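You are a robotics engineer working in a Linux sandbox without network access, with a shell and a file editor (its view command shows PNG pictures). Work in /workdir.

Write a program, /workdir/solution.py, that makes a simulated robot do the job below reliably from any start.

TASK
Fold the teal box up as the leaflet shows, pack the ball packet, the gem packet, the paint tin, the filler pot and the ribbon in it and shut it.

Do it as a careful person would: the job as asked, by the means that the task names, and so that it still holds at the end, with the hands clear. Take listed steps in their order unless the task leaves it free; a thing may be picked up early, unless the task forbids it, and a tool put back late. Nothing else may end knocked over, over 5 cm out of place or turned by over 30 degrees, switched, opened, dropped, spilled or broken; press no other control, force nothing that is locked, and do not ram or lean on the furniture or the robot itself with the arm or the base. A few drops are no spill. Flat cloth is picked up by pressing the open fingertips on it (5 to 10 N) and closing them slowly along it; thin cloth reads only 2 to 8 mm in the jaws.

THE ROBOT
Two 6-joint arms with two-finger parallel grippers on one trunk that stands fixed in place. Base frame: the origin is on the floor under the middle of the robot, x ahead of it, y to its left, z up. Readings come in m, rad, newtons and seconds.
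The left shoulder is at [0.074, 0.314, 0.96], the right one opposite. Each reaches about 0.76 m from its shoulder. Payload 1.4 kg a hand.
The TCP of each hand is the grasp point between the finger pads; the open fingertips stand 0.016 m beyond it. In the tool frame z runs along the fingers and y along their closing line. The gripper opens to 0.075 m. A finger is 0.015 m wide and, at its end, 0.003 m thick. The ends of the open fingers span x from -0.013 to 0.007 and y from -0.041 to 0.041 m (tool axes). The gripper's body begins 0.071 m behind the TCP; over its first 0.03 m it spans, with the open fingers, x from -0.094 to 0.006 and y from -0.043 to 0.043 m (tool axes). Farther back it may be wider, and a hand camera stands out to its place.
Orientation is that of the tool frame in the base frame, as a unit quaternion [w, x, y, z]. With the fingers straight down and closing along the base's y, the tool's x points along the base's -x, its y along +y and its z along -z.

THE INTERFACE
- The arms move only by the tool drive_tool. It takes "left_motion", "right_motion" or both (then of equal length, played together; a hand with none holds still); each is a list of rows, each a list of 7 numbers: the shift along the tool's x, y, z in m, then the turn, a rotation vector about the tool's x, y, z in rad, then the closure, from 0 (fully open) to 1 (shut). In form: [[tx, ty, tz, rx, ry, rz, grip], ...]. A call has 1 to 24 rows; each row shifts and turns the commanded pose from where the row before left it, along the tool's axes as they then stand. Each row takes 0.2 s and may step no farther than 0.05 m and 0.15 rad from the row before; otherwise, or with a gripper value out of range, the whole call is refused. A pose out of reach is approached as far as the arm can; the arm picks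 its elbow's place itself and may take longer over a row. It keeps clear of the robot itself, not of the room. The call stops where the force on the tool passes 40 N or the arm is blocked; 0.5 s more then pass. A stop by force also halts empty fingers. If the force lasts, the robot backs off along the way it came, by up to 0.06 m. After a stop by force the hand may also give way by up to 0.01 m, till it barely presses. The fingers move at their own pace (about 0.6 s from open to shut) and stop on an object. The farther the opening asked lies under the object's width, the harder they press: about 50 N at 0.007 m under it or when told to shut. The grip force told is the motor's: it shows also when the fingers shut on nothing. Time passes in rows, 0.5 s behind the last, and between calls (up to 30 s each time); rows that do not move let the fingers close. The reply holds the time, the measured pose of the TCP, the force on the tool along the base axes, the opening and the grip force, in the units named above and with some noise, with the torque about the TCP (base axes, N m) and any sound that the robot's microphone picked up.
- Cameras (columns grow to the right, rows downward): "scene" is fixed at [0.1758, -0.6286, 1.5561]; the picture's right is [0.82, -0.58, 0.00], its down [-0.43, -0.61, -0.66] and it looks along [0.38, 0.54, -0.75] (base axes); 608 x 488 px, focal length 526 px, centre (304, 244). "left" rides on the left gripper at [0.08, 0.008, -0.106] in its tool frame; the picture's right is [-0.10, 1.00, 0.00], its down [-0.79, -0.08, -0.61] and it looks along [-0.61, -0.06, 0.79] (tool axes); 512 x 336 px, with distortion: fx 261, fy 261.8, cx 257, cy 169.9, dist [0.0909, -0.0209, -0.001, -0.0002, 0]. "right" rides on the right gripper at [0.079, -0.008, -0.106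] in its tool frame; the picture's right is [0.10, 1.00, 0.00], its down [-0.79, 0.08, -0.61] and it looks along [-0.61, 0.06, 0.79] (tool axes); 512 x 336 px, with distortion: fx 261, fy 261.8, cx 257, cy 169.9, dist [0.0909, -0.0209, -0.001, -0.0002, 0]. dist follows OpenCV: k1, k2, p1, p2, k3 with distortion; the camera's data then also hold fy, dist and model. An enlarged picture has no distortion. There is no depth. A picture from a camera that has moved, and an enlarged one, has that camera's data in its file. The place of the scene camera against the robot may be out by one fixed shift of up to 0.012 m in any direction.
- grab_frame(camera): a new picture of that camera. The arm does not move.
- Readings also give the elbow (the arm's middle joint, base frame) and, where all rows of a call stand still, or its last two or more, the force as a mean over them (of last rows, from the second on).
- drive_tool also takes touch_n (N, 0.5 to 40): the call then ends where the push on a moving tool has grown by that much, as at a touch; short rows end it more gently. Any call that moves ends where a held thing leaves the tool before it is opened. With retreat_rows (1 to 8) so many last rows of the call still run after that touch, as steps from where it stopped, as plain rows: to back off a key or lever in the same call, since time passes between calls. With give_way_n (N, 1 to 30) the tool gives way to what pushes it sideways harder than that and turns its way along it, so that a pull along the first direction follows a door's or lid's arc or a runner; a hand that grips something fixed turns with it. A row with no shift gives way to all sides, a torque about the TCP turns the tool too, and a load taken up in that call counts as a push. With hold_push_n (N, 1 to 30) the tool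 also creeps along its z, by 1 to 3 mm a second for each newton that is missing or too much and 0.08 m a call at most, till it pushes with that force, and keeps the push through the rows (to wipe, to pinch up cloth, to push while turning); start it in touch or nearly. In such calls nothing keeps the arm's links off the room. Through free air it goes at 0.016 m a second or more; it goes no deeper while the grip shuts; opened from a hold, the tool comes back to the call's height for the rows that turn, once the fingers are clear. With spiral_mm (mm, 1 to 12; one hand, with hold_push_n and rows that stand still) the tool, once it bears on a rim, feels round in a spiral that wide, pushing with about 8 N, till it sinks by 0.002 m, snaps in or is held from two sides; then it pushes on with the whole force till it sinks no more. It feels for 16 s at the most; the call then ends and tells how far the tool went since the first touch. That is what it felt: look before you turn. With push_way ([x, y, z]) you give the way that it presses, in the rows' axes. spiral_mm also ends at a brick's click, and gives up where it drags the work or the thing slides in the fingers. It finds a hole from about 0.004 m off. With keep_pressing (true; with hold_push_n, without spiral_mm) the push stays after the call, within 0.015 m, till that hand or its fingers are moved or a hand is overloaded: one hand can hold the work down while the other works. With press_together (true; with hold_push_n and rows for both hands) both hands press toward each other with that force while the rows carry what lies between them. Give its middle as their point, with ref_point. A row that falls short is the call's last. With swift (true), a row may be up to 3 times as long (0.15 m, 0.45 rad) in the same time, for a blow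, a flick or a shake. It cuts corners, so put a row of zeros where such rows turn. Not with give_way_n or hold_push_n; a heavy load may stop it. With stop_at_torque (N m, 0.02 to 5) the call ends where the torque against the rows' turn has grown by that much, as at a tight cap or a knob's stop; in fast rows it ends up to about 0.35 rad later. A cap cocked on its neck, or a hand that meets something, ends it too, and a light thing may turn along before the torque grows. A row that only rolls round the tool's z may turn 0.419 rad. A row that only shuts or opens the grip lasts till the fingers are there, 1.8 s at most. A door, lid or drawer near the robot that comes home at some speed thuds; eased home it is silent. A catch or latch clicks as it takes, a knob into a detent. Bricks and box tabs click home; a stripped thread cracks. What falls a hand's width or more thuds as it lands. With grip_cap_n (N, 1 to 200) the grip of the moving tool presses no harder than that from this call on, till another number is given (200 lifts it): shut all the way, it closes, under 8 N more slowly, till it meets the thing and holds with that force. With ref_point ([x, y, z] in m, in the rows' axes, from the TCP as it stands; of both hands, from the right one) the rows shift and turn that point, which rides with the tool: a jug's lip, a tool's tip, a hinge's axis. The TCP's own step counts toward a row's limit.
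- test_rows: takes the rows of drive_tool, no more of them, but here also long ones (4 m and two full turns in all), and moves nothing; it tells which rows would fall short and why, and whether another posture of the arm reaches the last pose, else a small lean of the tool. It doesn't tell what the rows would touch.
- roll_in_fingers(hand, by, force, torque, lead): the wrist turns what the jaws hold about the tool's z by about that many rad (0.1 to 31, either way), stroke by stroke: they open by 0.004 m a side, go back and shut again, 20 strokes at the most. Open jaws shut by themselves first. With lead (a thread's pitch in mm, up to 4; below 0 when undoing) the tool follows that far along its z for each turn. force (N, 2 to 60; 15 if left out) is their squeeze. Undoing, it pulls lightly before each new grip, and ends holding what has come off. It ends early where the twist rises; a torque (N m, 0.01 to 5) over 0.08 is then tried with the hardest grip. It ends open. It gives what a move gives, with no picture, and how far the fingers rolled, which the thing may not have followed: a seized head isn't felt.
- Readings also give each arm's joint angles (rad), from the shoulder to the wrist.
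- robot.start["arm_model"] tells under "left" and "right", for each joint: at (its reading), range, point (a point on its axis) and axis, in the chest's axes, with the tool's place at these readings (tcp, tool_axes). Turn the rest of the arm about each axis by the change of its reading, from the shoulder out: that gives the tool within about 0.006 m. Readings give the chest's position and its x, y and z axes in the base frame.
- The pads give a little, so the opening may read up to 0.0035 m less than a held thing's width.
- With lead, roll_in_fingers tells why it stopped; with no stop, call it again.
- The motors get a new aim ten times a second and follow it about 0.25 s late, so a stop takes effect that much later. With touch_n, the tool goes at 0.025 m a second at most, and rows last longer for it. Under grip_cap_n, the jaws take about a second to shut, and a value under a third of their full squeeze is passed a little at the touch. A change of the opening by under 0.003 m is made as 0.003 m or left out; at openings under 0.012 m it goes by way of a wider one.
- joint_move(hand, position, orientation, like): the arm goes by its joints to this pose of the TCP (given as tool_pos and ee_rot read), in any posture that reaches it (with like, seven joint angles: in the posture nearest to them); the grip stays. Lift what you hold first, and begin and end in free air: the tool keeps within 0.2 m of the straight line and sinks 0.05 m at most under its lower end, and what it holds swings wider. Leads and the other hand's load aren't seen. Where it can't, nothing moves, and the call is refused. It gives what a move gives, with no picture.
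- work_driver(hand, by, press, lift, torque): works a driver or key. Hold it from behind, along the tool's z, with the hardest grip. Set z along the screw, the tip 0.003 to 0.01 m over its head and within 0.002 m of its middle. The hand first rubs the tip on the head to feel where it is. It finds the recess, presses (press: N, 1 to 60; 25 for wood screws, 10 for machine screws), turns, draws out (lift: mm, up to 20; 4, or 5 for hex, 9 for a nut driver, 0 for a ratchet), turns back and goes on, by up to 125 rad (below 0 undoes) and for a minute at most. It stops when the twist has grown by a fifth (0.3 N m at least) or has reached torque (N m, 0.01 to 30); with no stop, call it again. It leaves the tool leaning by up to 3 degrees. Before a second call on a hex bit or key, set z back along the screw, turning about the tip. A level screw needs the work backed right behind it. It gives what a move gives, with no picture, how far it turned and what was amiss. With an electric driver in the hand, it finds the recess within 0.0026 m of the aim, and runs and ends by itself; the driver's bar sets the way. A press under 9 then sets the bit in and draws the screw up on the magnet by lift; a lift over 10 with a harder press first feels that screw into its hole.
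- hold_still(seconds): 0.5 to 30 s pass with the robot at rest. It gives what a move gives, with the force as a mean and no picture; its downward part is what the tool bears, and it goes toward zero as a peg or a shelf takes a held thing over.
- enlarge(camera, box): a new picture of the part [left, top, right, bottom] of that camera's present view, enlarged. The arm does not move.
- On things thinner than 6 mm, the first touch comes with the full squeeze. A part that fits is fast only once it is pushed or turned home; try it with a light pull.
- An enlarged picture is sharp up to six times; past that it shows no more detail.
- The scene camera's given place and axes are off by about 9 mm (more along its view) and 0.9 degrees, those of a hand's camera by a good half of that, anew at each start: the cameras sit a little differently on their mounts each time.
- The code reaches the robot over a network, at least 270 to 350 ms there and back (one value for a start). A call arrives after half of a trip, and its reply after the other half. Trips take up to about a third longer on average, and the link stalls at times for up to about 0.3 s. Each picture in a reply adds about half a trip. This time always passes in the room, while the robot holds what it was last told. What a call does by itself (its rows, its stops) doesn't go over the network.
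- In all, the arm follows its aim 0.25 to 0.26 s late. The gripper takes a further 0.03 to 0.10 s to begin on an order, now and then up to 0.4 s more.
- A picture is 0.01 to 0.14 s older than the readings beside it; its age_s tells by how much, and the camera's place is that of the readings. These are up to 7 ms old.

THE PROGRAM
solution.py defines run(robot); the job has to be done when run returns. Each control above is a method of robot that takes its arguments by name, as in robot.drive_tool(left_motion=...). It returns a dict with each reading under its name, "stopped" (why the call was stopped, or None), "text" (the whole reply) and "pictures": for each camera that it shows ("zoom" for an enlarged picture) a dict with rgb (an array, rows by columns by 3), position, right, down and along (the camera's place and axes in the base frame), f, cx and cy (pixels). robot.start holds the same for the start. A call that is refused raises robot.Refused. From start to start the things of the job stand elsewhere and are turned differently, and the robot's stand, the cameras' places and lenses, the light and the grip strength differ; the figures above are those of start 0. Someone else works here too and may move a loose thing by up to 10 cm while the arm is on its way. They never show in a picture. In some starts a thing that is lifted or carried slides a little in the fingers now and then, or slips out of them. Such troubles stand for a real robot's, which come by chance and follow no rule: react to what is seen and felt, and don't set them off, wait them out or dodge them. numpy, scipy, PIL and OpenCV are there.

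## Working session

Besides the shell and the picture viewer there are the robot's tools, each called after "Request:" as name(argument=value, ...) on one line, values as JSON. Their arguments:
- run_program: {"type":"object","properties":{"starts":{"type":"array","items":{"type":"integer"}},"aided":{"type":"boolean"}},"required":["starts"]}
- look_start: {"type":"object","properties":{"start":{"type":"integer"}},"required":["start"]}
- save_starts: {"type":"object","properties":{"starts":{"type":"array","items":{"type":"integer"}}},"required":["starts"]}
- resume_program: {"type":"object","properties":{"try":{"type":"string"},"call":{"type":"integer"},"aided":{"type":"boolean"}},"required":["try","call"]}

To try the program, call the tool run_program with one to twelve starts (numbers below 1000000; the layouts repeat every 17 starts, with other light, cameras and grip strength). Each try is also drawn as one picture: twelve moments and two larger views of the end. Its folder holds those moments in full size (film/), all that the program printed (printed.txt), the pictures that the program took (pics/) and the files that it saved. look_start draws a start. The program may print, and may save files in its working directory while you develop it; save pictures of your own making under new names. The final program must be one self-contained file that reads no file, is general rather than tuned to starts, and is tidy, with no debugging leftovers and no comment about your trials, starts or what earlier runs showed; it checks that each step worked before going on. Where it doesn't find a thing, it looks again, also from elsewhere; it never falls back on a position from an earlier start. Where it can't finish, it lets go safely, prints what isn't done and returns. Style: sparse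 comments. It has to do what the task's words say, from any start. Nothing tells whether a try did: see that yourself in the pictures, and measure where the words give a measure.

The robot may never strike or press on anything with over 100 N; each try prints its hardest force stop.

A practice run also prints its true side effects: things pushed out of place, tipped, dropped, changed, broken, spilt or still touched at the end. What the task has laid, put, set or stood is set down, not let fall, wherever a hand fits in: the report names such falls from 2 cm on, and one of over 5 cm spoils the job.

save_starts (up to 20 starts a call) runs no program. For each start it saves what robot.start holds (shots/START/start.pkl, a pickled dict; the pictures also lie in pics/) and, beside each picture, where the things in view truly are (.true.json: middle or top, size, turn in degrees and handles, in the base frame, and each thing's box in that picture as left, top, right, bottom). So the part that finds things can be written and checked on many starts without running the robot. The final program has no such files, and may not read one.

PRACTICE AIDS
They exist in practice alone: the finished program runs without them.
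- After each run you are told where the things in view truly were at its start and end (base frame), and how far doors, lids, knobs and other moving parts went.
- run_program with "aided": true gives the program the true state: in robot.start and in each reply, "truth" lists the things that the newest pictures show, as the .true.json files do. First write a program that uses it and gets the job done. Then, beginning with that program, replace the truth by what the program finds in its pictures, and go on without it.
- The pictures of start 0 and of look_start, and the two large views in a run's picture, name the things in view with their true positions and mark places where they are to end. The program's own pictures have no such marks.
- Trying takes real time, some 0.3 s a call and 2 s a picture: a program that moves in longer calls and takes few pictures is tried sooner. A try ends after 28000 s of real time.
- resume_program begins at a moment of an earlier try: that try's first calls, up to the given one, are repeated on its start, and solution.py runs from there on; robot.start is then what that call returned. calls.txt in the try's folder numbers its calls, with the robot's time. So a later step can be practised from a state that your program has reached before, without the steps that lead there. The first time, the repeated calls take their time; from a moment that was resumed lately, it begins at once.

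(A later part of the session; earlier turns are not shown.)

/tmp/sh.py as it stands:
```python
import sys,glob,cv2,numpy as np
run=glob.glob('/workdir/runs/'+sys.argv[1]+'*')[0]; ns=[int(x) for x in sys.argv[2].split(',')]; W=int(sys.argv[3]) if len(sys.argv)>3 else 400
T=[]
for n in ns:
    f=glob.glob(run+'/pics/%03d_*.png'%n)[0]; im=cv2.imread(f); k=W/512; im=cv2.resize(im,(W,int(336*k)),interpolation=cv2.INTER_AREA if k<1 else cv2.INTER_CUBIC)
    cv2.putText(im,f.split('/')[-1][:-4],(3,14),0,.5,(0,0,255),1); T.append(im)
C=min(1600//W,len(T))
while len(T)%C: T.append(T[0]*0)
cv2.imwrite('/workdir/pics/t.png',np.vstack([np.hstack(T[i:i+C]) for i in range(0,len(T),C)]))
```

View /workdir/pics/t.png

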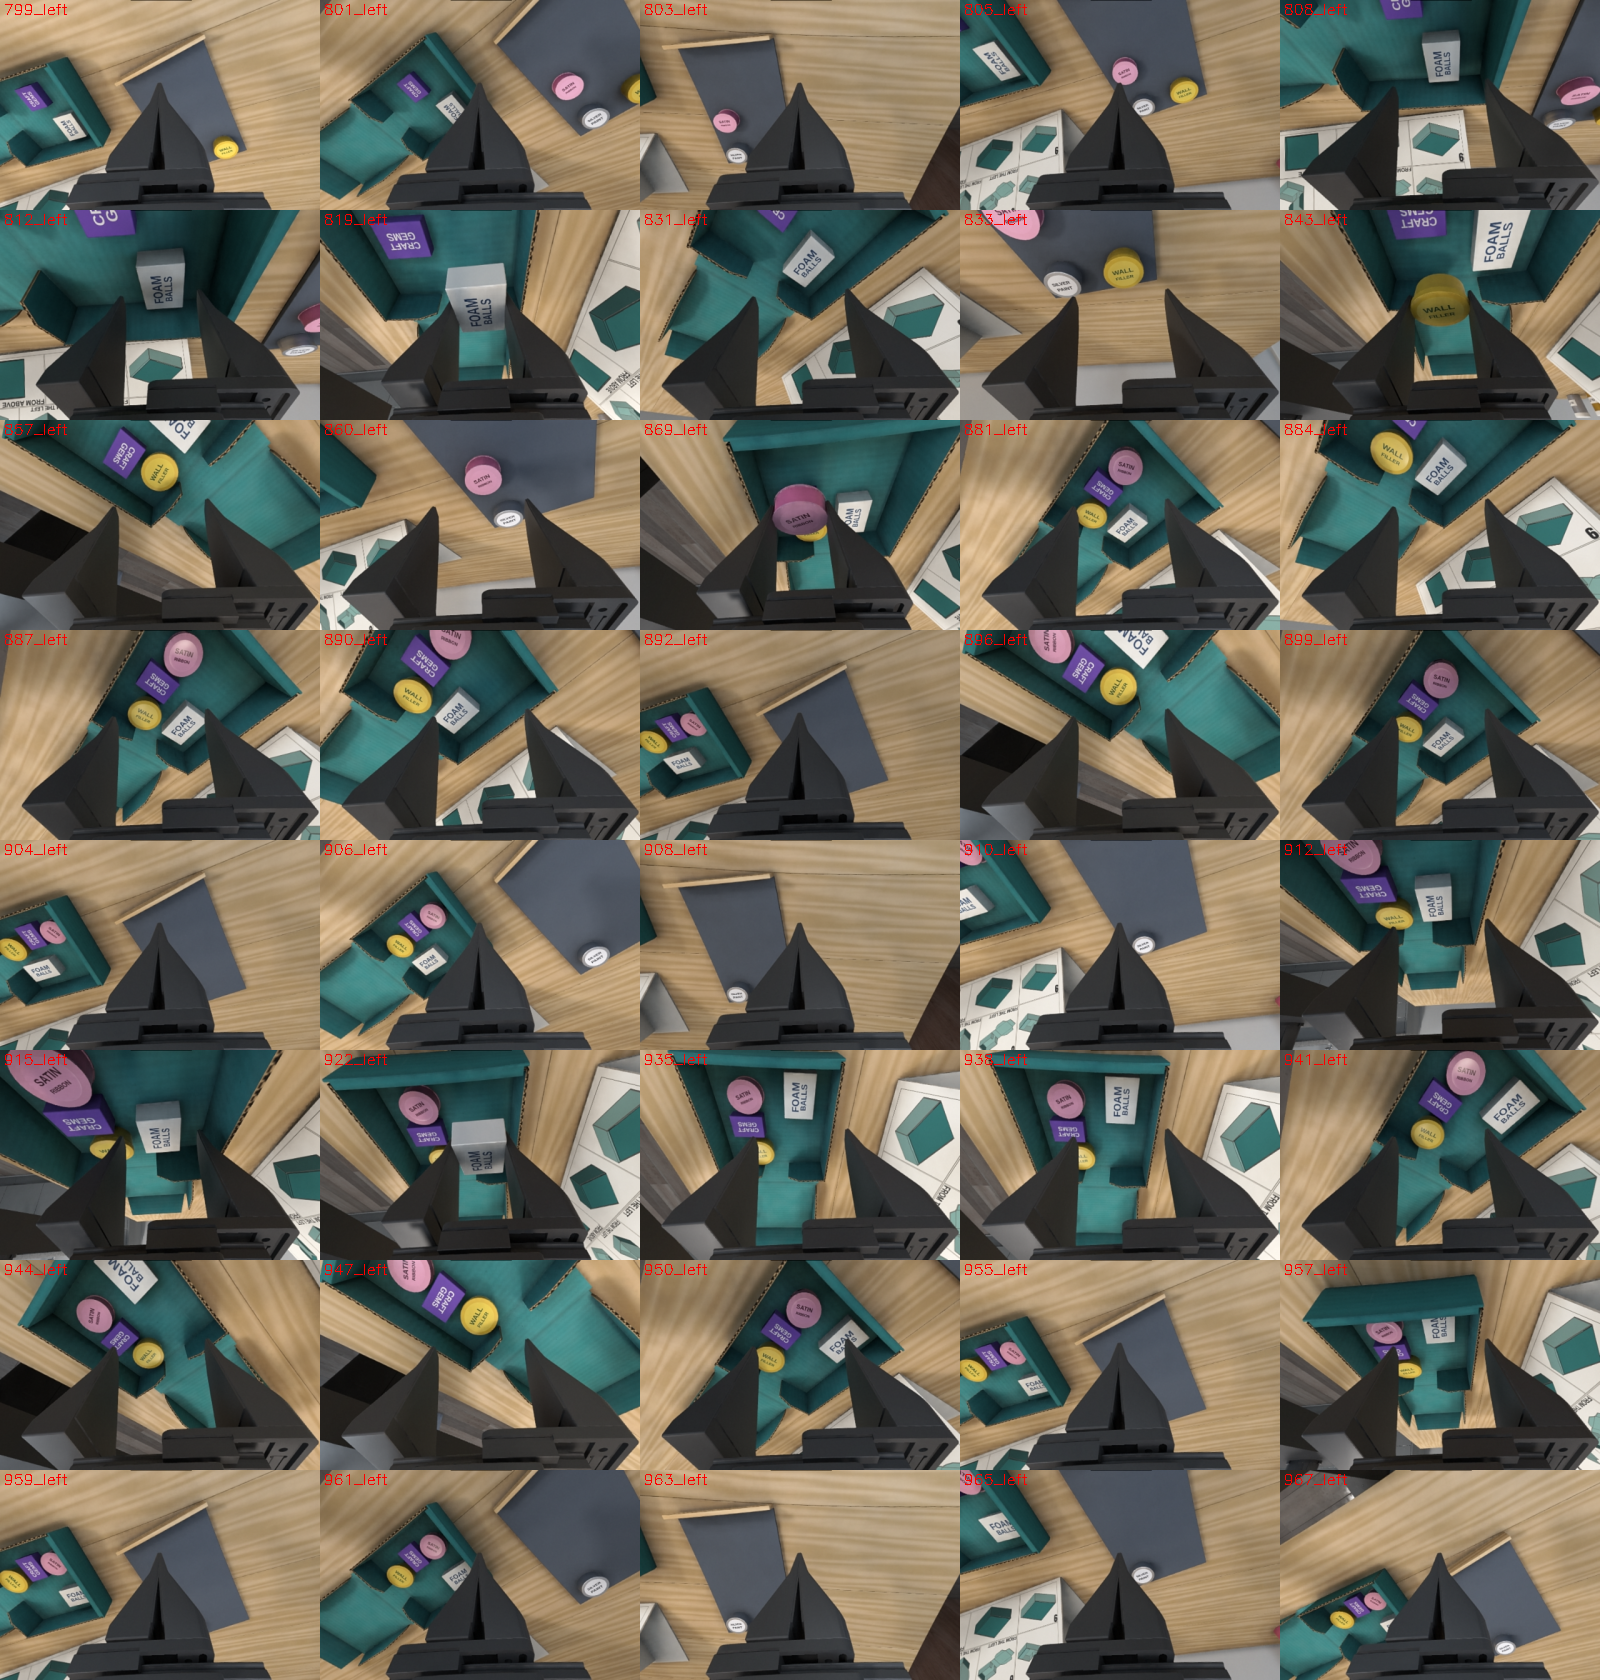

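```bash
cd /workdir && ls runs/097_start168/pics/*left.png | xargs -n1 basename | sed 's/_left.png//' | sort -n | tr '\n' ' '; echo; ls runs/097_start173/pics/*.png | xargs -n1 basename | sed 's/.png//;s/_left/l/;s/_right/r/;s/_scene/s/' | sort -n | tail -150 | tr '\n' ' '; sed -n 1,75p src/c_see.py
```

```text
000 203 205 207 210 212 214 216 218 221 224 226 283 473 719 721 724 733 745 746 749 753 761 772 773 775 779 785 795 796 799 802 813 816 820 828 834 835 838 840 843 845 847 849 851 853 855 857 859 861 863 865 869 871 873 875 877 879 882 884 886 888 890 892 894 896 900 902 904 906 908 910 912 914 916 918 920 923 925 927 931 933 935 937 939 941 943 945 947 949 951 953 955 957 961 964 966 968 970 972 974 976 978 980 982 984 986 988 
283r 287r 299r 302r 314r 319l 326r 337r 345r 354r 358r 385r 388r 391r 404r 405r 408r 475r 479r 482r 492r 502r 504r 517r 520r 524l 532r 552r 554r 574r 576r 593r 596r 614r 634r 636r 653r 655r 674r 693r 700r 710r 714l 716l 718l 722l 730l 740l 741l 744l 748l 756l 769l 770l 773l 776l 783l 794l 795l 798l 803l 809l 821l 822l 824l 828l 835l 846l 847l 850l 851l 853l 854l 856l 857l 859l 860l 862l 863l 868r 878r 883l 892r 893r 896r 906r 908r 911r 914r 930r 933r 943r 948l 958r 959r 962r 973r 975r 985r 987r 997r 999r 1009r 1011r 1022r 1029r 1039r 1044l 1053r 1054r 1057r 1068r 1070r 1080r 1082r 1092r 1094r 1104r 1106r 1116r 1124r 1134r 1139l 1149r 1150r 1153r 1163r 1165r 1175r 1177r 1188r 1190r 1200r 1202r 1212r 1219r 1229r 1234l 1245r 1246r 1249r 1259r 1261r 1271r 1273r 1283r 1285r 1295r 1297r 1308r 

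class View:
    """A picture freed of its lens's distortion; read is where the camera was read to be, pose where it is."""

    def __init__(self, picture):
        u, _, vt = np.linalg.svd(np.column_stack([picture["right"], picture["down"], picture["along"]]))
        self.read = self.pose = frame(u @ vt, picture["position"])
        self.f = np.array([picture["f"], picture.get("fy", picture["f"])])
        self.centre = np.array([picture["cx"], picture["cy"]]) - 0.5
        K = np.array([[self.f[0], 0, self.centre[0]], [0, self.f[1], self.centre[1]], [0, 0, 1]])
        rgb = np.asarray(picture["rgb"], np.float32)
        self.size = np.array(rgb.shape[1::-1])
        maps = cv2.initUndistortRectifyMap(K, np.array(picture.get("dist", np.zeros(5)), float), None, K,
                                           rgb.shape[1::-1], cv2.CV_32FC1)
        self.valid = cv2.erode(cv2.remap(np.ones(rgb.shape[:2], np.float32), *maps, cv2.INTER_NEAREST),
                               np.ones((5, 5)), borderValue=0)
        self.rgb = cv2.GaussianBlur(cv2.remap(rgb, *maps, cv2.INTER_CUBIC).clip(0, 255), (0, 0), 0.6)
        self.teal = tealness(self.rgb)

    def odds(self):
        """At half size: 1 where card shows, -1 on wood, a little below 0 where anything else may hide the card."""
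        card = np.float32(self.teal > 0.18)
        odds = np.where(colours(self.rgb)["wood"], -1, -0.3) * (1 - cv2.dilate(card, np.ones((5, 5))))
        odds = (odds + card) * self.valid
        return cv2.resize(odds, None, fx=0.5, fy=0.5, interpolation=cv2.INTER_AREA)

    def shape(self, box):
        """Where the box would show, at half size."""
        mask = np.zeros(self.odds.shape, np.uint8)
        for T, corners in zip(box.frames.values(), HULLS):
            uv = self.project(apply(T, corners))
            uv = uv[uv[:, 0] != -1e3]
            if len(uv):
                cv2.fillConvexPoly(mask, cv2.convexHull(np.int32(8 * uv - 4)), 1, shift=4)
        return mask

    def agreement(self, box):
        return self.odds[self.shape(box) > 0].sum()

    def hide(self, parts):
        """Leaves out the grey things that lie within these convex hulls."""
        within = np.zeros_like(self.valid)
        for points in parts:
            cv2.fillConvexPoly(within, cv2.convexHull(np.int32(self.project(points))), 1)
        grey = np.float32((self.teal < 0.15) & ~colours(self.rgb)["wood"]) * cv2.dilate(within, np.ones((7, 7)))
        self.valid *= 1 - cv2.dilate(cv2.erode(grey, np.ones((4, 4))), np.ones((9, 9)))

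    @property
    def eye(self):
        return self.pose[:3, 3]

    def project(self, points):
        c = apply(inv(self.pose), points)
        return np.where(c[..., 2:] > 0.02, c[..., :2] / np.maximum(c[..., 2:], 0.02) * self.f + self.centre, -1e3)

    def rays(self, uv):
        n = (uv - self.centre) / self.f
        return np.concatenate([n, np.ones_like(n[..., :1])], -1) @ self.pose[:3, :3].T

    def holds(self, uv):
        return sample(self.valid, uv) > 0.99

    def gradient(self, points, normal):
        """How a shift of each point moves its picture along the normal (px per m)."""
        c = apply(inv(self.pose), points)
        n = normal * self.f
        return np.c_[n, -(n * c[:, :2]).sum(1) / c[:, 2]] / c[:, 2:] @ self.pose[:3, :3].T


def sample(image, uv):
    if uv.size == 0:
        return np.zeros(uv.shape[:-1] + image.shape[2:], np.float32)
    grid = uv.astype(np.float32).reshape(len(uv), -1, 2)
```

```bash
cd /workdir && python3 /tmp/sh.py 097_start168 799,802,813,816,820,828,835,838,840,843,845,847,849,851,853,855 && cp pics/t.png pics/t1.png && python3 /tmp/sh.py 097_start173 863,868,878,883,893,896,906,908,911,914,930,933,943,948,959,962,973,975,985,987; sed -n 75,100p src/c_see.py
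```

```text
    grid = uv.astype(np.float32).reshape(len(uv), -1, 2)
    return cv2.remap(image, grid, None, cv2.INTER_LINEAR).reshape(uv.shape[:-1] + image.shape[2:])


def tealness(rgb):
    """About 0.3 or more on the card, near 0 on grey, below 0 on wood."""
    r, g, b = np.moveaxis(rgb, -1, 0)
    return (np.minimum(g, b + 0.25 * g) - r) / (g + 12)


def colours(rgb):
    r, g, b = np.moveaxis(rgb / (rgb.max(-1, keepdims=True) + 5), -1, 0)
    magenta, warm = (r - g > 0.04) & (b - g + 0.4 * (r - g) > 0.06), (r > 0.9 * g) & (g - b > 0.13)
    yellow = warm & (2 * g - r - b > 0.22)
    return {"purple": magenta & (b > r), "pink": magenta & (b <= r), "yellow": yellow, "wood": warm & ~yellow,
            "white": ~magenta & (np.ptp([r, g, b], axis=0) < np.where(r > b, 0.24, 0.18))}


class Rim:
    """The points of the card's edges where a view should pass from teal to something else."""

    def __init__(self, box, view, panels=NAMES, width=1.0):
        chosen = np.isin(RIM_PANEL, [NAMES.index(n) for n in panels])
        panel = RIM_PANEL[chosen]
        F = np.array(list(box.frames.values()))[panel]
        at = np.einsum("nij,nj->ni", F[:, :3, :3], RIM_AT[chosen]) + F[:, :3, 3]
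```

View /workdir/pics/t1.png

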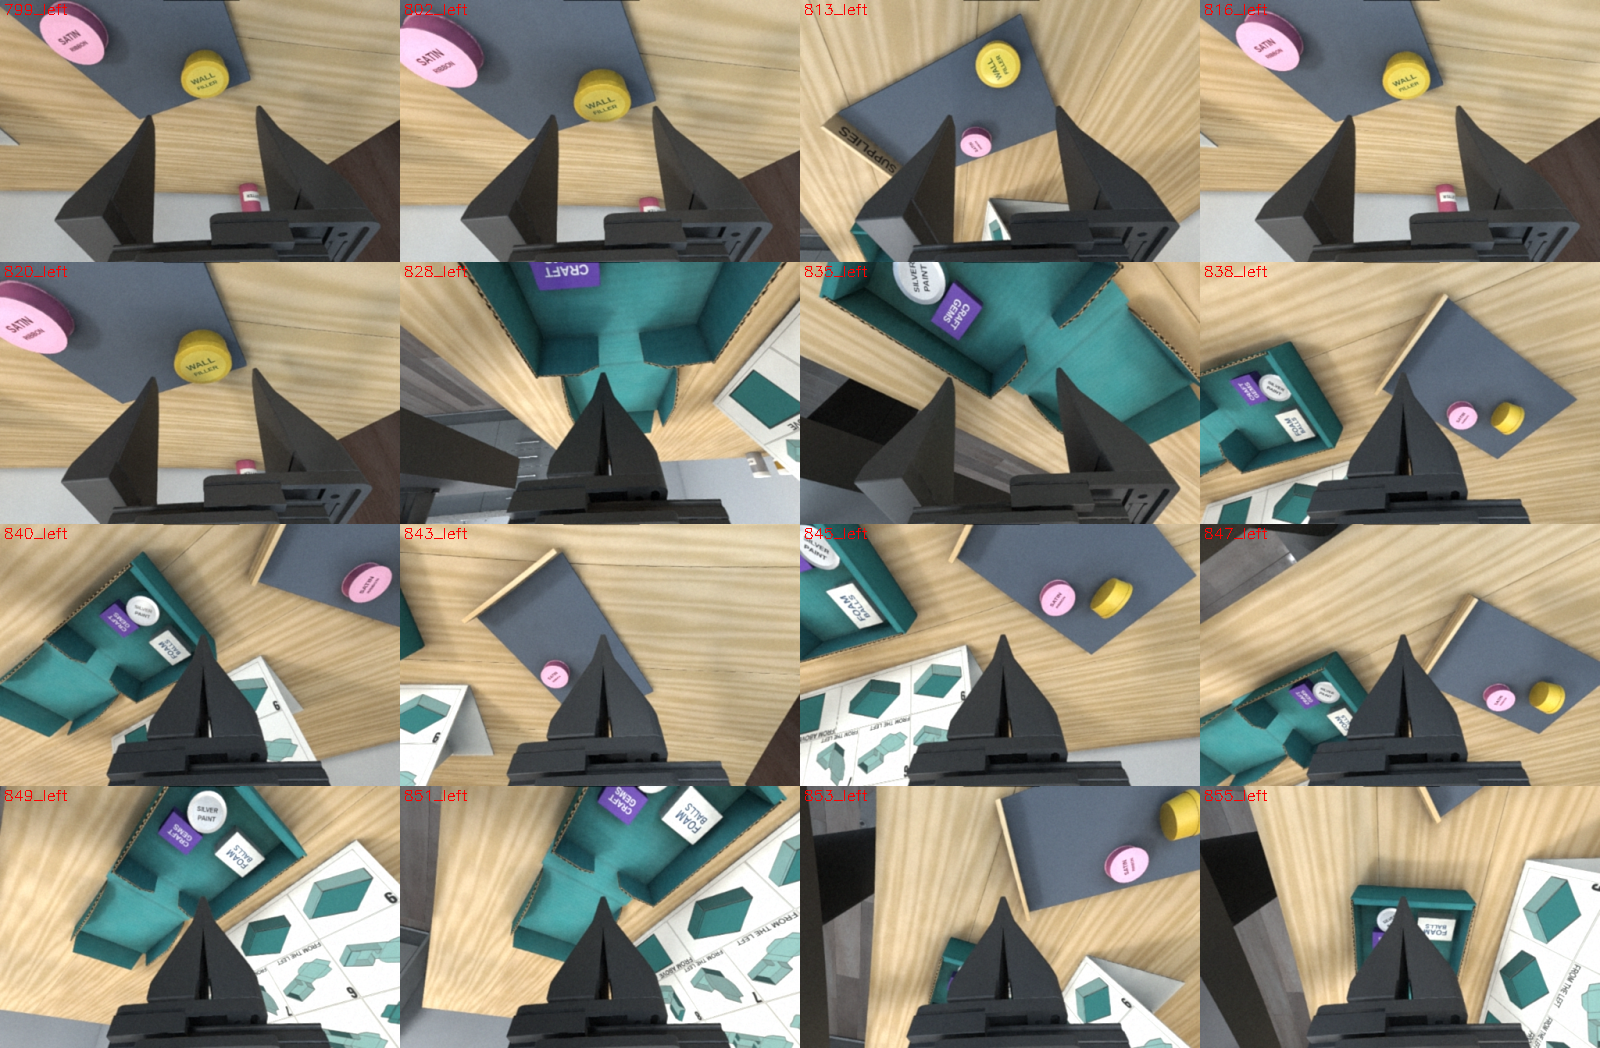

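View /workdir/pics/t.png

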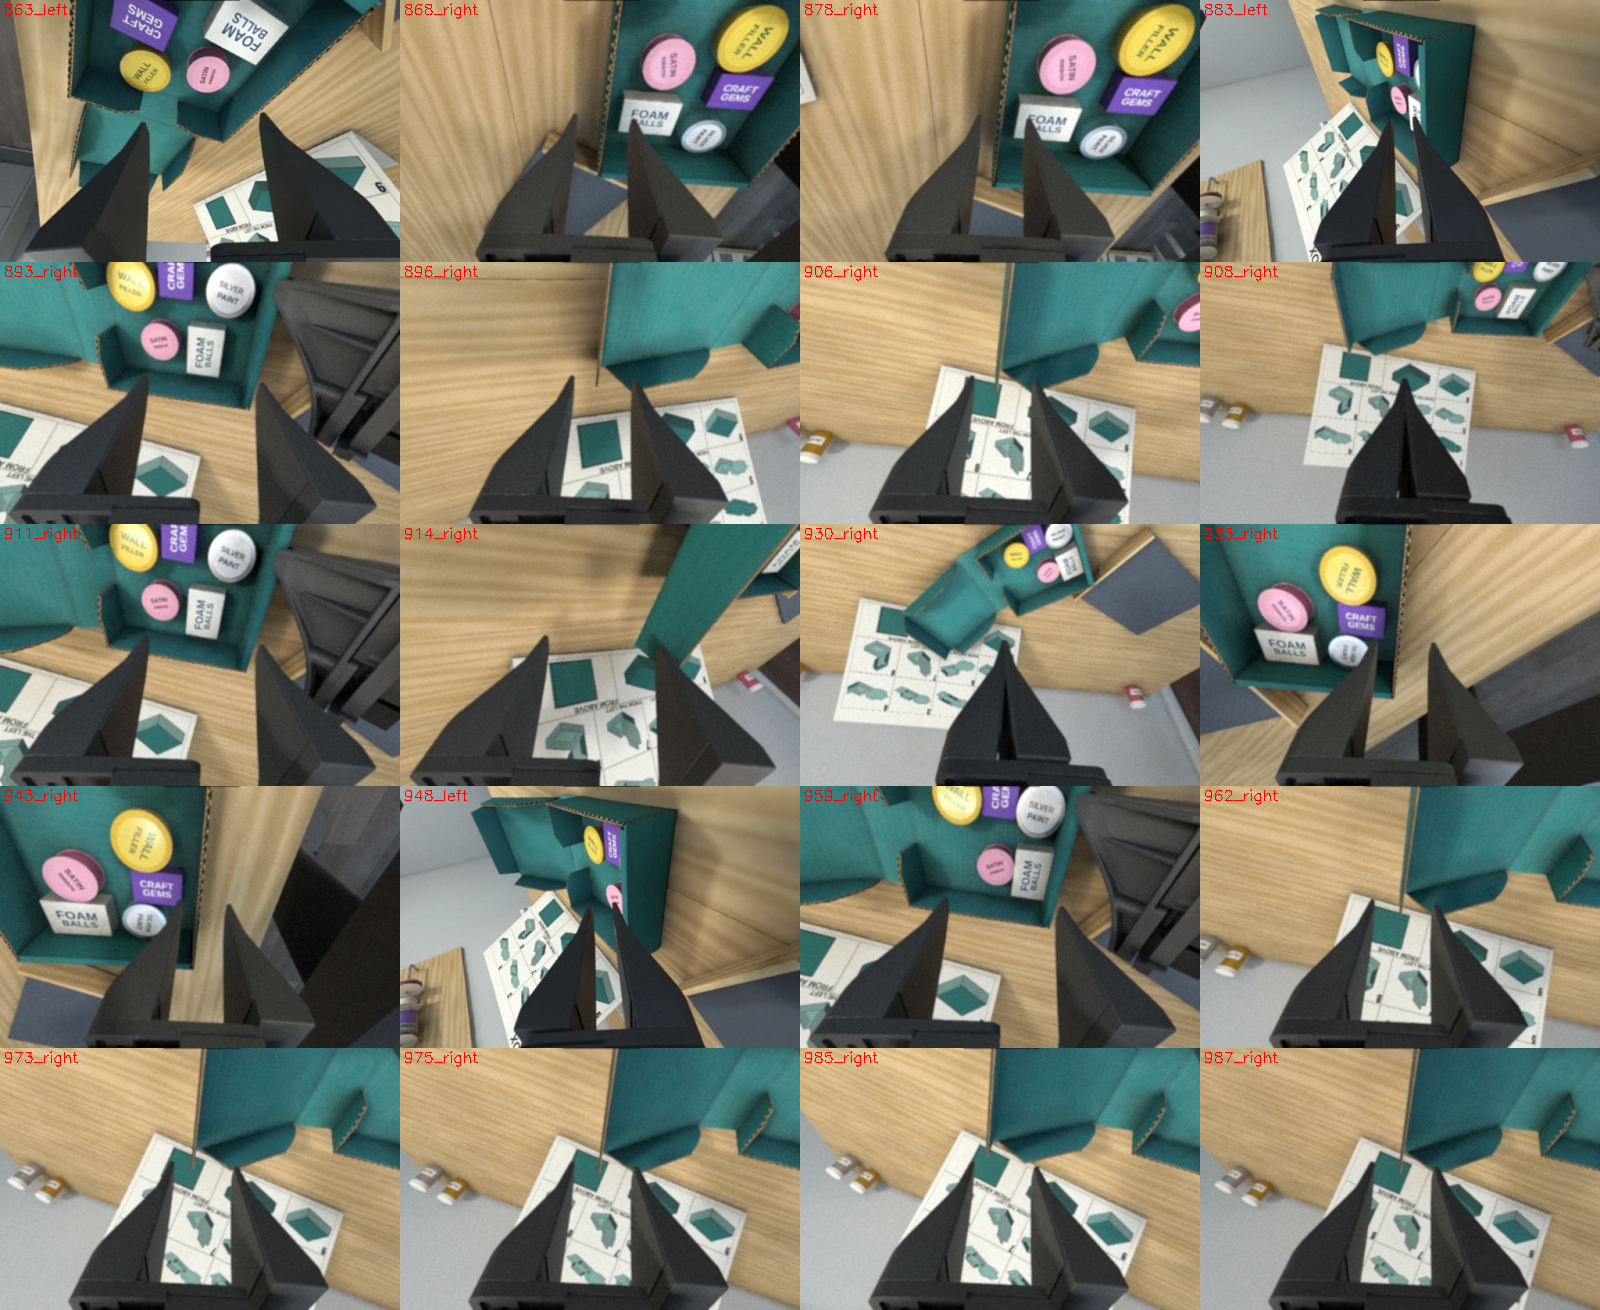

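```bash
cd /workdir && python3 /tmp/sh.py 097_start173 883,893,911,930 800; sed -n 855,875p runs/097_start173/calls.txt | tr '\n' ';'; ls runs/097_start173/film; sed -n 1,45p src/g_build.py | grep -n -A14 "def astride"; grep -n -A16 "def astride" src/*.py
```

```text
855 1798.5 s drive_tool;856 1799.5 s drive_tool;857 1805.3 s drive_tool;858 1809.0 s drive_tool;859 1810.2 s drive_tool;860 1815.9 s drive_tool;861 1821.6 s drive_tool;862 1823.2 s drive_tool;863 1828.9 s drive_tool;864 1831.0 s drive_tool;865 1831.4 s grab_frame;866 1850.5 s drive_tool;867 1852.6 s drive_tool;868 1852.9 s grab_frame;869 1854.5 s drive_tool;870 1855.5 s drive_tool;871 1857.2 s drive_tool;872 1858.2 s drive_tool;873 1859.3 s drive_tool;874 1862.4 s drive_tool;875 1863.5 s drive_tool;00_0s.png
01_58s.png
02_135s.png
03_218s.png
04_425s.png
05_657s.png
06_918s.png
07_1136s.png
08_1560s.png
09_1929s.png
10_2500s.png
11_2663s.png
30:    def astride(self, point, tilt, width=0.0, finger=0, lean=0):
31-        """A hand whose jaws close along the box's y, pointing back by tilt; finger 1 is the front one, -1 the other."""
32-        z = rot(-X * tilt * RAD) @ [np.sin(lean * RAD), 0, -np.cos(lean * RAD)]
33-        return self.box.pose @ tool(z, -X, np.array(point), TIP + Y * finger * width / 2 + X * 0.0005 * lean)
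34-
35-    def pin(self, x):
36-        """The left hand pins the blank's front end to the table."""
37-        def pose(height):
38-            return self.astride([x, 0.182, CARD + height], 41)
39-
40-        self.hover(self.left, lambda: backed(pose(0.02), 0.1), 0)
41-        self.move(self.left, pose(0.008), settle=1)
42-        self.move(self.left, pose(-0.004), speed=0.03)
43-        self.move(self.left, pose(0), force=-12 * Z)
44-        say('pinned', (apply(inv(self.box.pose) @ self.left.pose, TIP) * 1e3))
src/g_build.py:30:    def astride(self, point, tilt, width=0.0, finger=0, lean=0):
src/g_build.py-31-        """A hand whose jaws close along the box's y, pointing back by tilt; finger 1 is the front one, -1 the other."""
src/g_build.py-32-        z = rot(-X * tilt * RAD) @ [np.sin(lean * RAD), 0, -np.cos(lean * RAD)]
src/g_build.py-33-        return self.box.pose @ tool(z, -X, np.array(point), TIP + Y * finger * width / 2 + X * 0.0005 * lean)
src/g_build.py-34-
src/g_build.py-35-    def pin(self, x):
src/g_build.py-36-        """The left hand pins the blank's front end to the table."""
src/g_build.py-37-        def pose(height):
src/g_build.py-38-            return self.astride([x, 0.182, CARD + height], 41)
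src/g_build.py-39-
src/g_build.py-40-        self.hover(self.left, lambda: backed(pose(0.02), 0.1), 0)
src/g_build.py-41-        self.move(self.left, pose(0.008), settle=1)
src/g_build.py-42-        self.move(self.left, pose(-0.004), speed=0.03)
src/g_build.py-43-        self.move(self.left, pose(0), force=-12 * Z)
src/g_build.py-44-        say('pinned', (apply(inv(self.box.pose) @ self.left.pose, TIP) * 1e3))
src/g_build.py-45-
src/g_build.py-46-    def unpin(self):
```

View /workdir/pics/t.png

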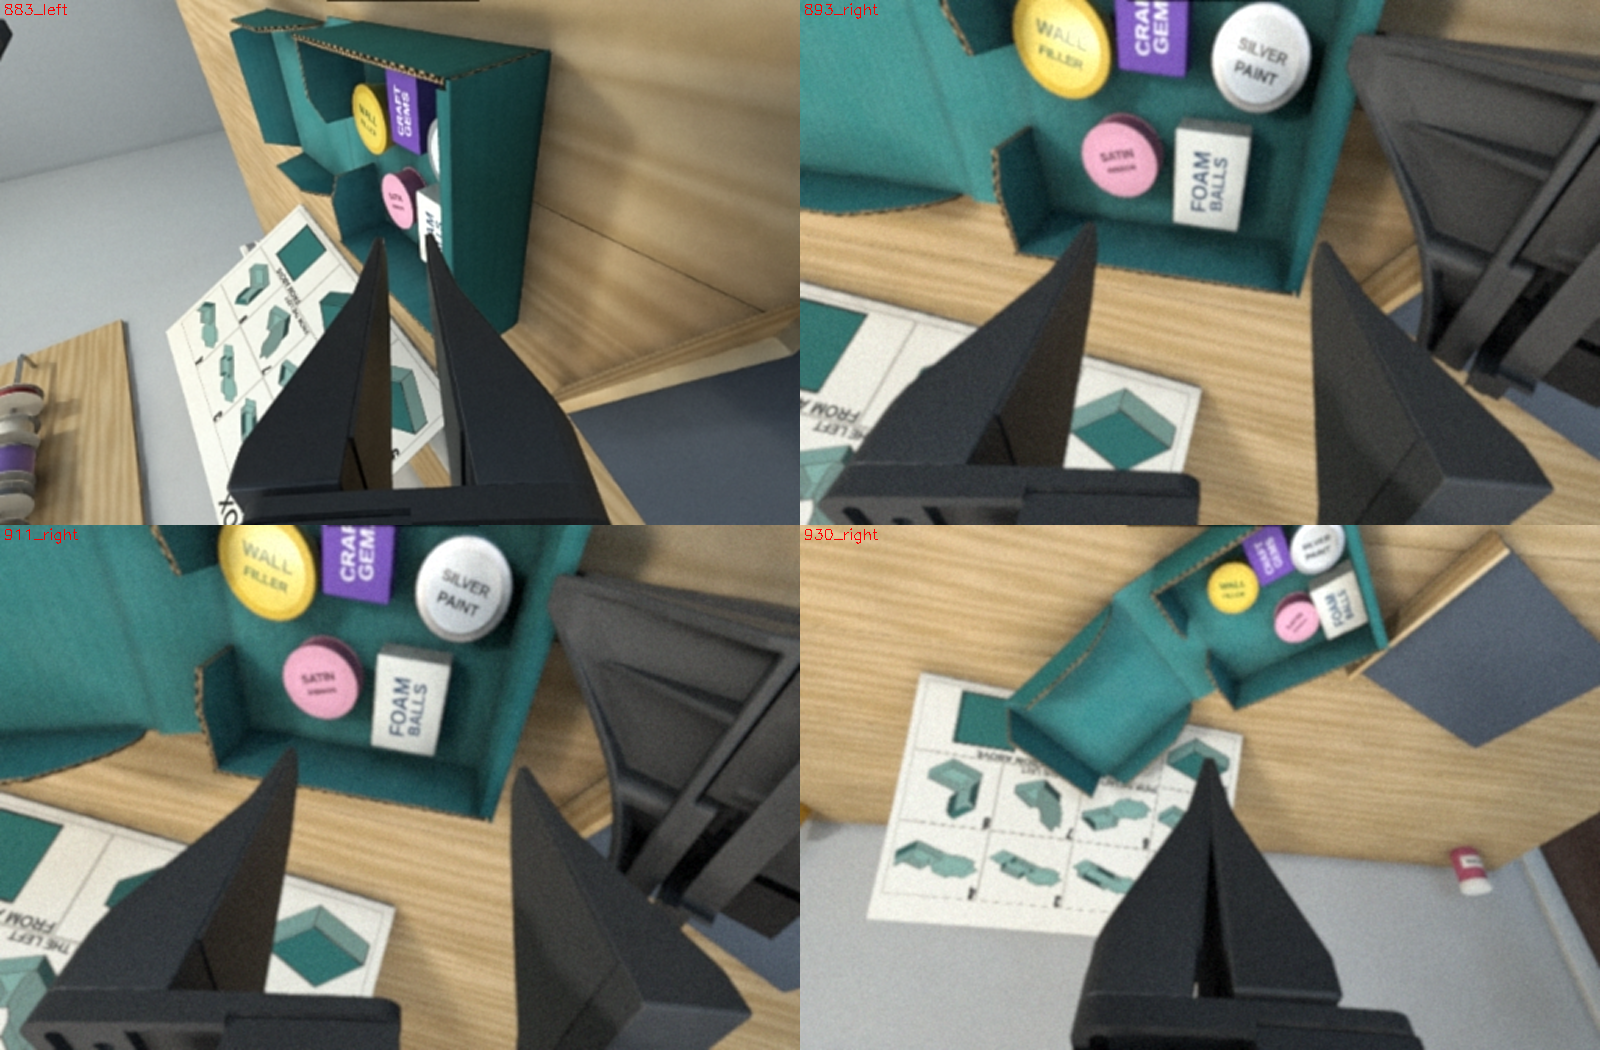

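```bash
cd /workdir && sed -n '/^class Hand/,$p' src/d_arm.py | sed -n '/def ease/,/def calibrate/p' | head -70; sed -n '/def travel/,/def view/p' src/d_arm.py; grep -n -A8 "^def tipped" src/*.py; for r in runs/09[256]_start*; do s=${r##*start}; echo -n "$((s%17)) ${r#runs/} "; awk '/^== 7/{f=1} /^== 8/{f=0} f' $r/out.txt | grep -o "T([^)]*).*back [0-9-]*/[0-9?]*" | tail -1 | sed 's/e([^)]*)//' | tr '\n' ' '; awk '/^== 10/{f=1} f' $r/out.txt | grep -m1 -E " goal " | grep -o -E "(back|lid) [0-9]+" | tr '\n' ' ';  awk '/^== 10/{f=1} f' $r/out.txt | grep -A2 -m1 -E " goal " | grep look | grep -o -E "(back|lid) [-0-9]+/[-0-9?]+" | tail -2| tr '\n' ' '; echo; done | sort -n
```

```text
    def ease(self, pose, force=NO_FORCE, at=TIP):
        """How far this pose keeps from the joints' ends, the table, the trunk and the other arm; below 0 it can't be had."""
        height = (apply(pose, self.BALLS[3:, :3])[:, 2] - self.BALLS[3:, 3]).min() - TABLE - 0.01
        return min(3 * height, *(self.room(self.order(pose, f, at)) for f in ((force, NO_FORCE) if force.any() else (force,))))

    def lifted(self, pose, height):
        """The pose raised, and drawn in as far as the arm's length asks for."""
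        pose = raised(pose, max(0, height))
        inward = frame(None, 0.005 * unit((self.chain.point[0] - pose[:3, 3]) * [1, 1, 0]))
        for _ in range(30):
            if self.joints(pose)[2] > self.chain.range[2, 0] + 0.04:
                break
            pose = inward @ pose
        return pose

    def above(self, q, height):
        """The joint angles changed so that neither fingertip hangs under this height."""
        pose = self.true(q)
        lack = height - apply(pose, TIP)[2] + abs(pose[2, 1]) * self.width / 2
        return self.joints(self.lifted(pose, lack)) if lack > 0 else q

    def balls(self, pose):
        elbow, knuckle, wrist = self.chain.solve(pose)[1]
        centres = np.vstack([apply(pose, self.BALLS[:, :3]), wrist, knuckle, (elbow + 3 * knuckle) / 4])
        return np.c_[centres, np.r_[self.BALLS[:, 3], 0.05, 0.04, 0.05]]

    def room(self, q):
        balls = self.balls(self.chain.forward(q))
        plate = np.hypot(np.maximum(balls[:, 0] - 0.175, 0), np.maximum(np.abs(balls[:, 2] - 0.858) - 0.038, 0))
        other = (np.linalg.norm(balls[:, None, :3] - self.others[:, :3], axis=2) - self.others[:, 3]).min(1)
        room = (np.minimum(plate, other) - balls[:, 3]).min()
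        return min((q - self.chain.range[:, 0]).min(), (self.chain.range[:, 1] - q).min(), 3 * room)

    def easiest(self, options, poses, enough=0.07):
        """The first option whose poses are all had with ease, else the one that comes nearest to that."""
        best, most = None, -np.inf
        for option in options:
            ease = min(self.ease(*p) if isinstance(p, tuple) else self.ease(p) for p in poses(option))
            if ease > most:
                best, most = option, ease
            if ease > enough:
                break
        return best

    def calibrate(self, sightings, spot, leeway):
    def travel(self, hand, pose, width=None, over=0.0):
        """Goes by the joints through free air, on a long way with the fingertips at the height over; they close last."""
        way = [hand.want, hand.lifted(pose, 0)]
        shift, turn = gap(*way)
        if shift > 0.05 or turn > 0.5:
            way[1:1] = [hand.lifted(T, over - apply(T, TIP)[2]) for T in way]
        if hand.adrift:
            self.anchor(hand)
        low, high = (hand.chain.range + [0.01, -0.01]).T
        way = [np.clip(hand.joints(T), low, high) for T in way]
        width = hand.width if width is None else width
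        steps = []
        for a, b in zip(way, way[1:]):
            hand.width = width if b is way[-1] else max(width, hand.width)
            count = int(np.abs(b - a) @ [0.5, 0.5, 0.4, 0.25, 0.2, 0.05] / 0.06 + np.abs(b - a).max() / 0.16) + 1
            path = np.linspace(a, b, count + 1)[1:]
            if len(way) > 2 and a is way[1]:
                path[:-1] = np.reshape([hand.above(q, over - 0.012) for q in path[:-1]], (-1, 6))
            steps += [(q, hand.width) for q in path]
        hand.want, hand.force, hand.trim = hand.true(way[-1]), NO_FORCE, np.zeros(6)
        self.play(hand, steps)

    def anchor(self, hand):
        """After a stop the commanded pose is known only roughly; a move by the joints sets it anew."""
        pose = hand.read
        x, y, z, w = Rotation.from_matrix(pose[:3, :3]).as_quat().tolist()
        try:
            self.note(self.robot.joint_move(hand=hand.name, position=pose[:3, 3].tolist(), orientation=[w, x, y, z]))
        except self.robot.Refused:
            return
        hand.told, hand.adrift = pose, False
src/g_build.py:3:def tipped(angle):
src/g_build.py-4-    return about(PANELS["back"][1] - Z * CARD / 2, X * angle * RAD)
src/g_build.py-5-
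src/g_build.py-6-
src/g_build.py-7-class Builder(Folder):
src/g_build.py-8-    """Folds the box step by step."""
src/g_build.py-9-
src/g_build.py-10-    HOLD = [["near"], [-0.03], (30, 20), (-Y, Y)]
src/g_build.py-11-    TRAY = {"front": 89.5, "top": 80, "inner": 99, "far": 89, "near": 89, "far front ear": 89.5, "near front ear": 89.5}
0 092_start153 T(0.410 -0.029 0)  back 27/30 lid 8 back 17/? lid 3/-1 
1 092_start154 T(0.382 -0.159 -1)  back 23/24 lid 9 back 23/? lid 8/-1 
2 095_start155 T(0.409 -0.077 -2)  top 88/91 back 23/26 lid 8 back 19/? lid 3/-0 
2 096_start155 T(0.411 -0.078 0)  back 26/28 lid 8 back 19/? lid 3/-1 
3 095_start156 T(0.366 -0.189 0)  back 15/19 lid 10 back 24/? lid 10/-0 
3 096_start156 T(0.369 -0.181 0)  back 17/20 lid 10 back 24/? lid 10/-0 
4 095_start157 T(0.392 -0.067 -1)  back 28/30 lid 8 back 20/? lid 3/-0 
4 096_start157 T(0.388 -0.066 0)  back 28/30 lid 9 back 20/? lid 3/-1 
5 095_start158 T(0.371 -0.044 1)  back 27/28 lid 8 back 19/? lid 3/-1 
6 092_start142 T(0.415 -0.046 -1)  back 28/30 lid 8 back 20/? lid 3/-1 
6 095_start159 T(0.426 -0.046 -1)  back 25/28 lid 8 back 22/23 lid -0/? 
7 095_start160 T(0.389 -0.028 1)  back 29/30 lid 8 back 19/? lid 1/? 
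8 095_start161 T(0.404 -0.066 -2)  back 28/30 lid 8 back 23/? lid 3/-0 
9 095_start162 T(0.390 -0.035 0)  back 28/29 
9 096_start162 T(0.398 -0.030 -1)  back 28/30 lid 8 back 20/? lid 3/-0 
12 092_start148 
12 096_start148 T(0.407 -0.040 0)  back 27/29 lid 8 back 18/? lid 3/-1 
13 092_start149 T(0.401 -0.032 -1)  back 26/28 lid 8 back 27/? lid -0/-0 
14 092_start150 T(0.365 -0.107 1)  back 26/29 lid 9 back 24/? lid -1/-0 
14 096_start150 T(0.365 -0.111 0)  back 25/28 lid 9 back 19/? lid 4/-0 
15 092_start151 T(0.414 -0.043 -3)  back 28/30 lid 8 back 21/? lid -1/-1 
16 092_start152 T(0.404 -0.053 -2)  back 22/24 lid 8 back 30/? lid -1/-0 
```

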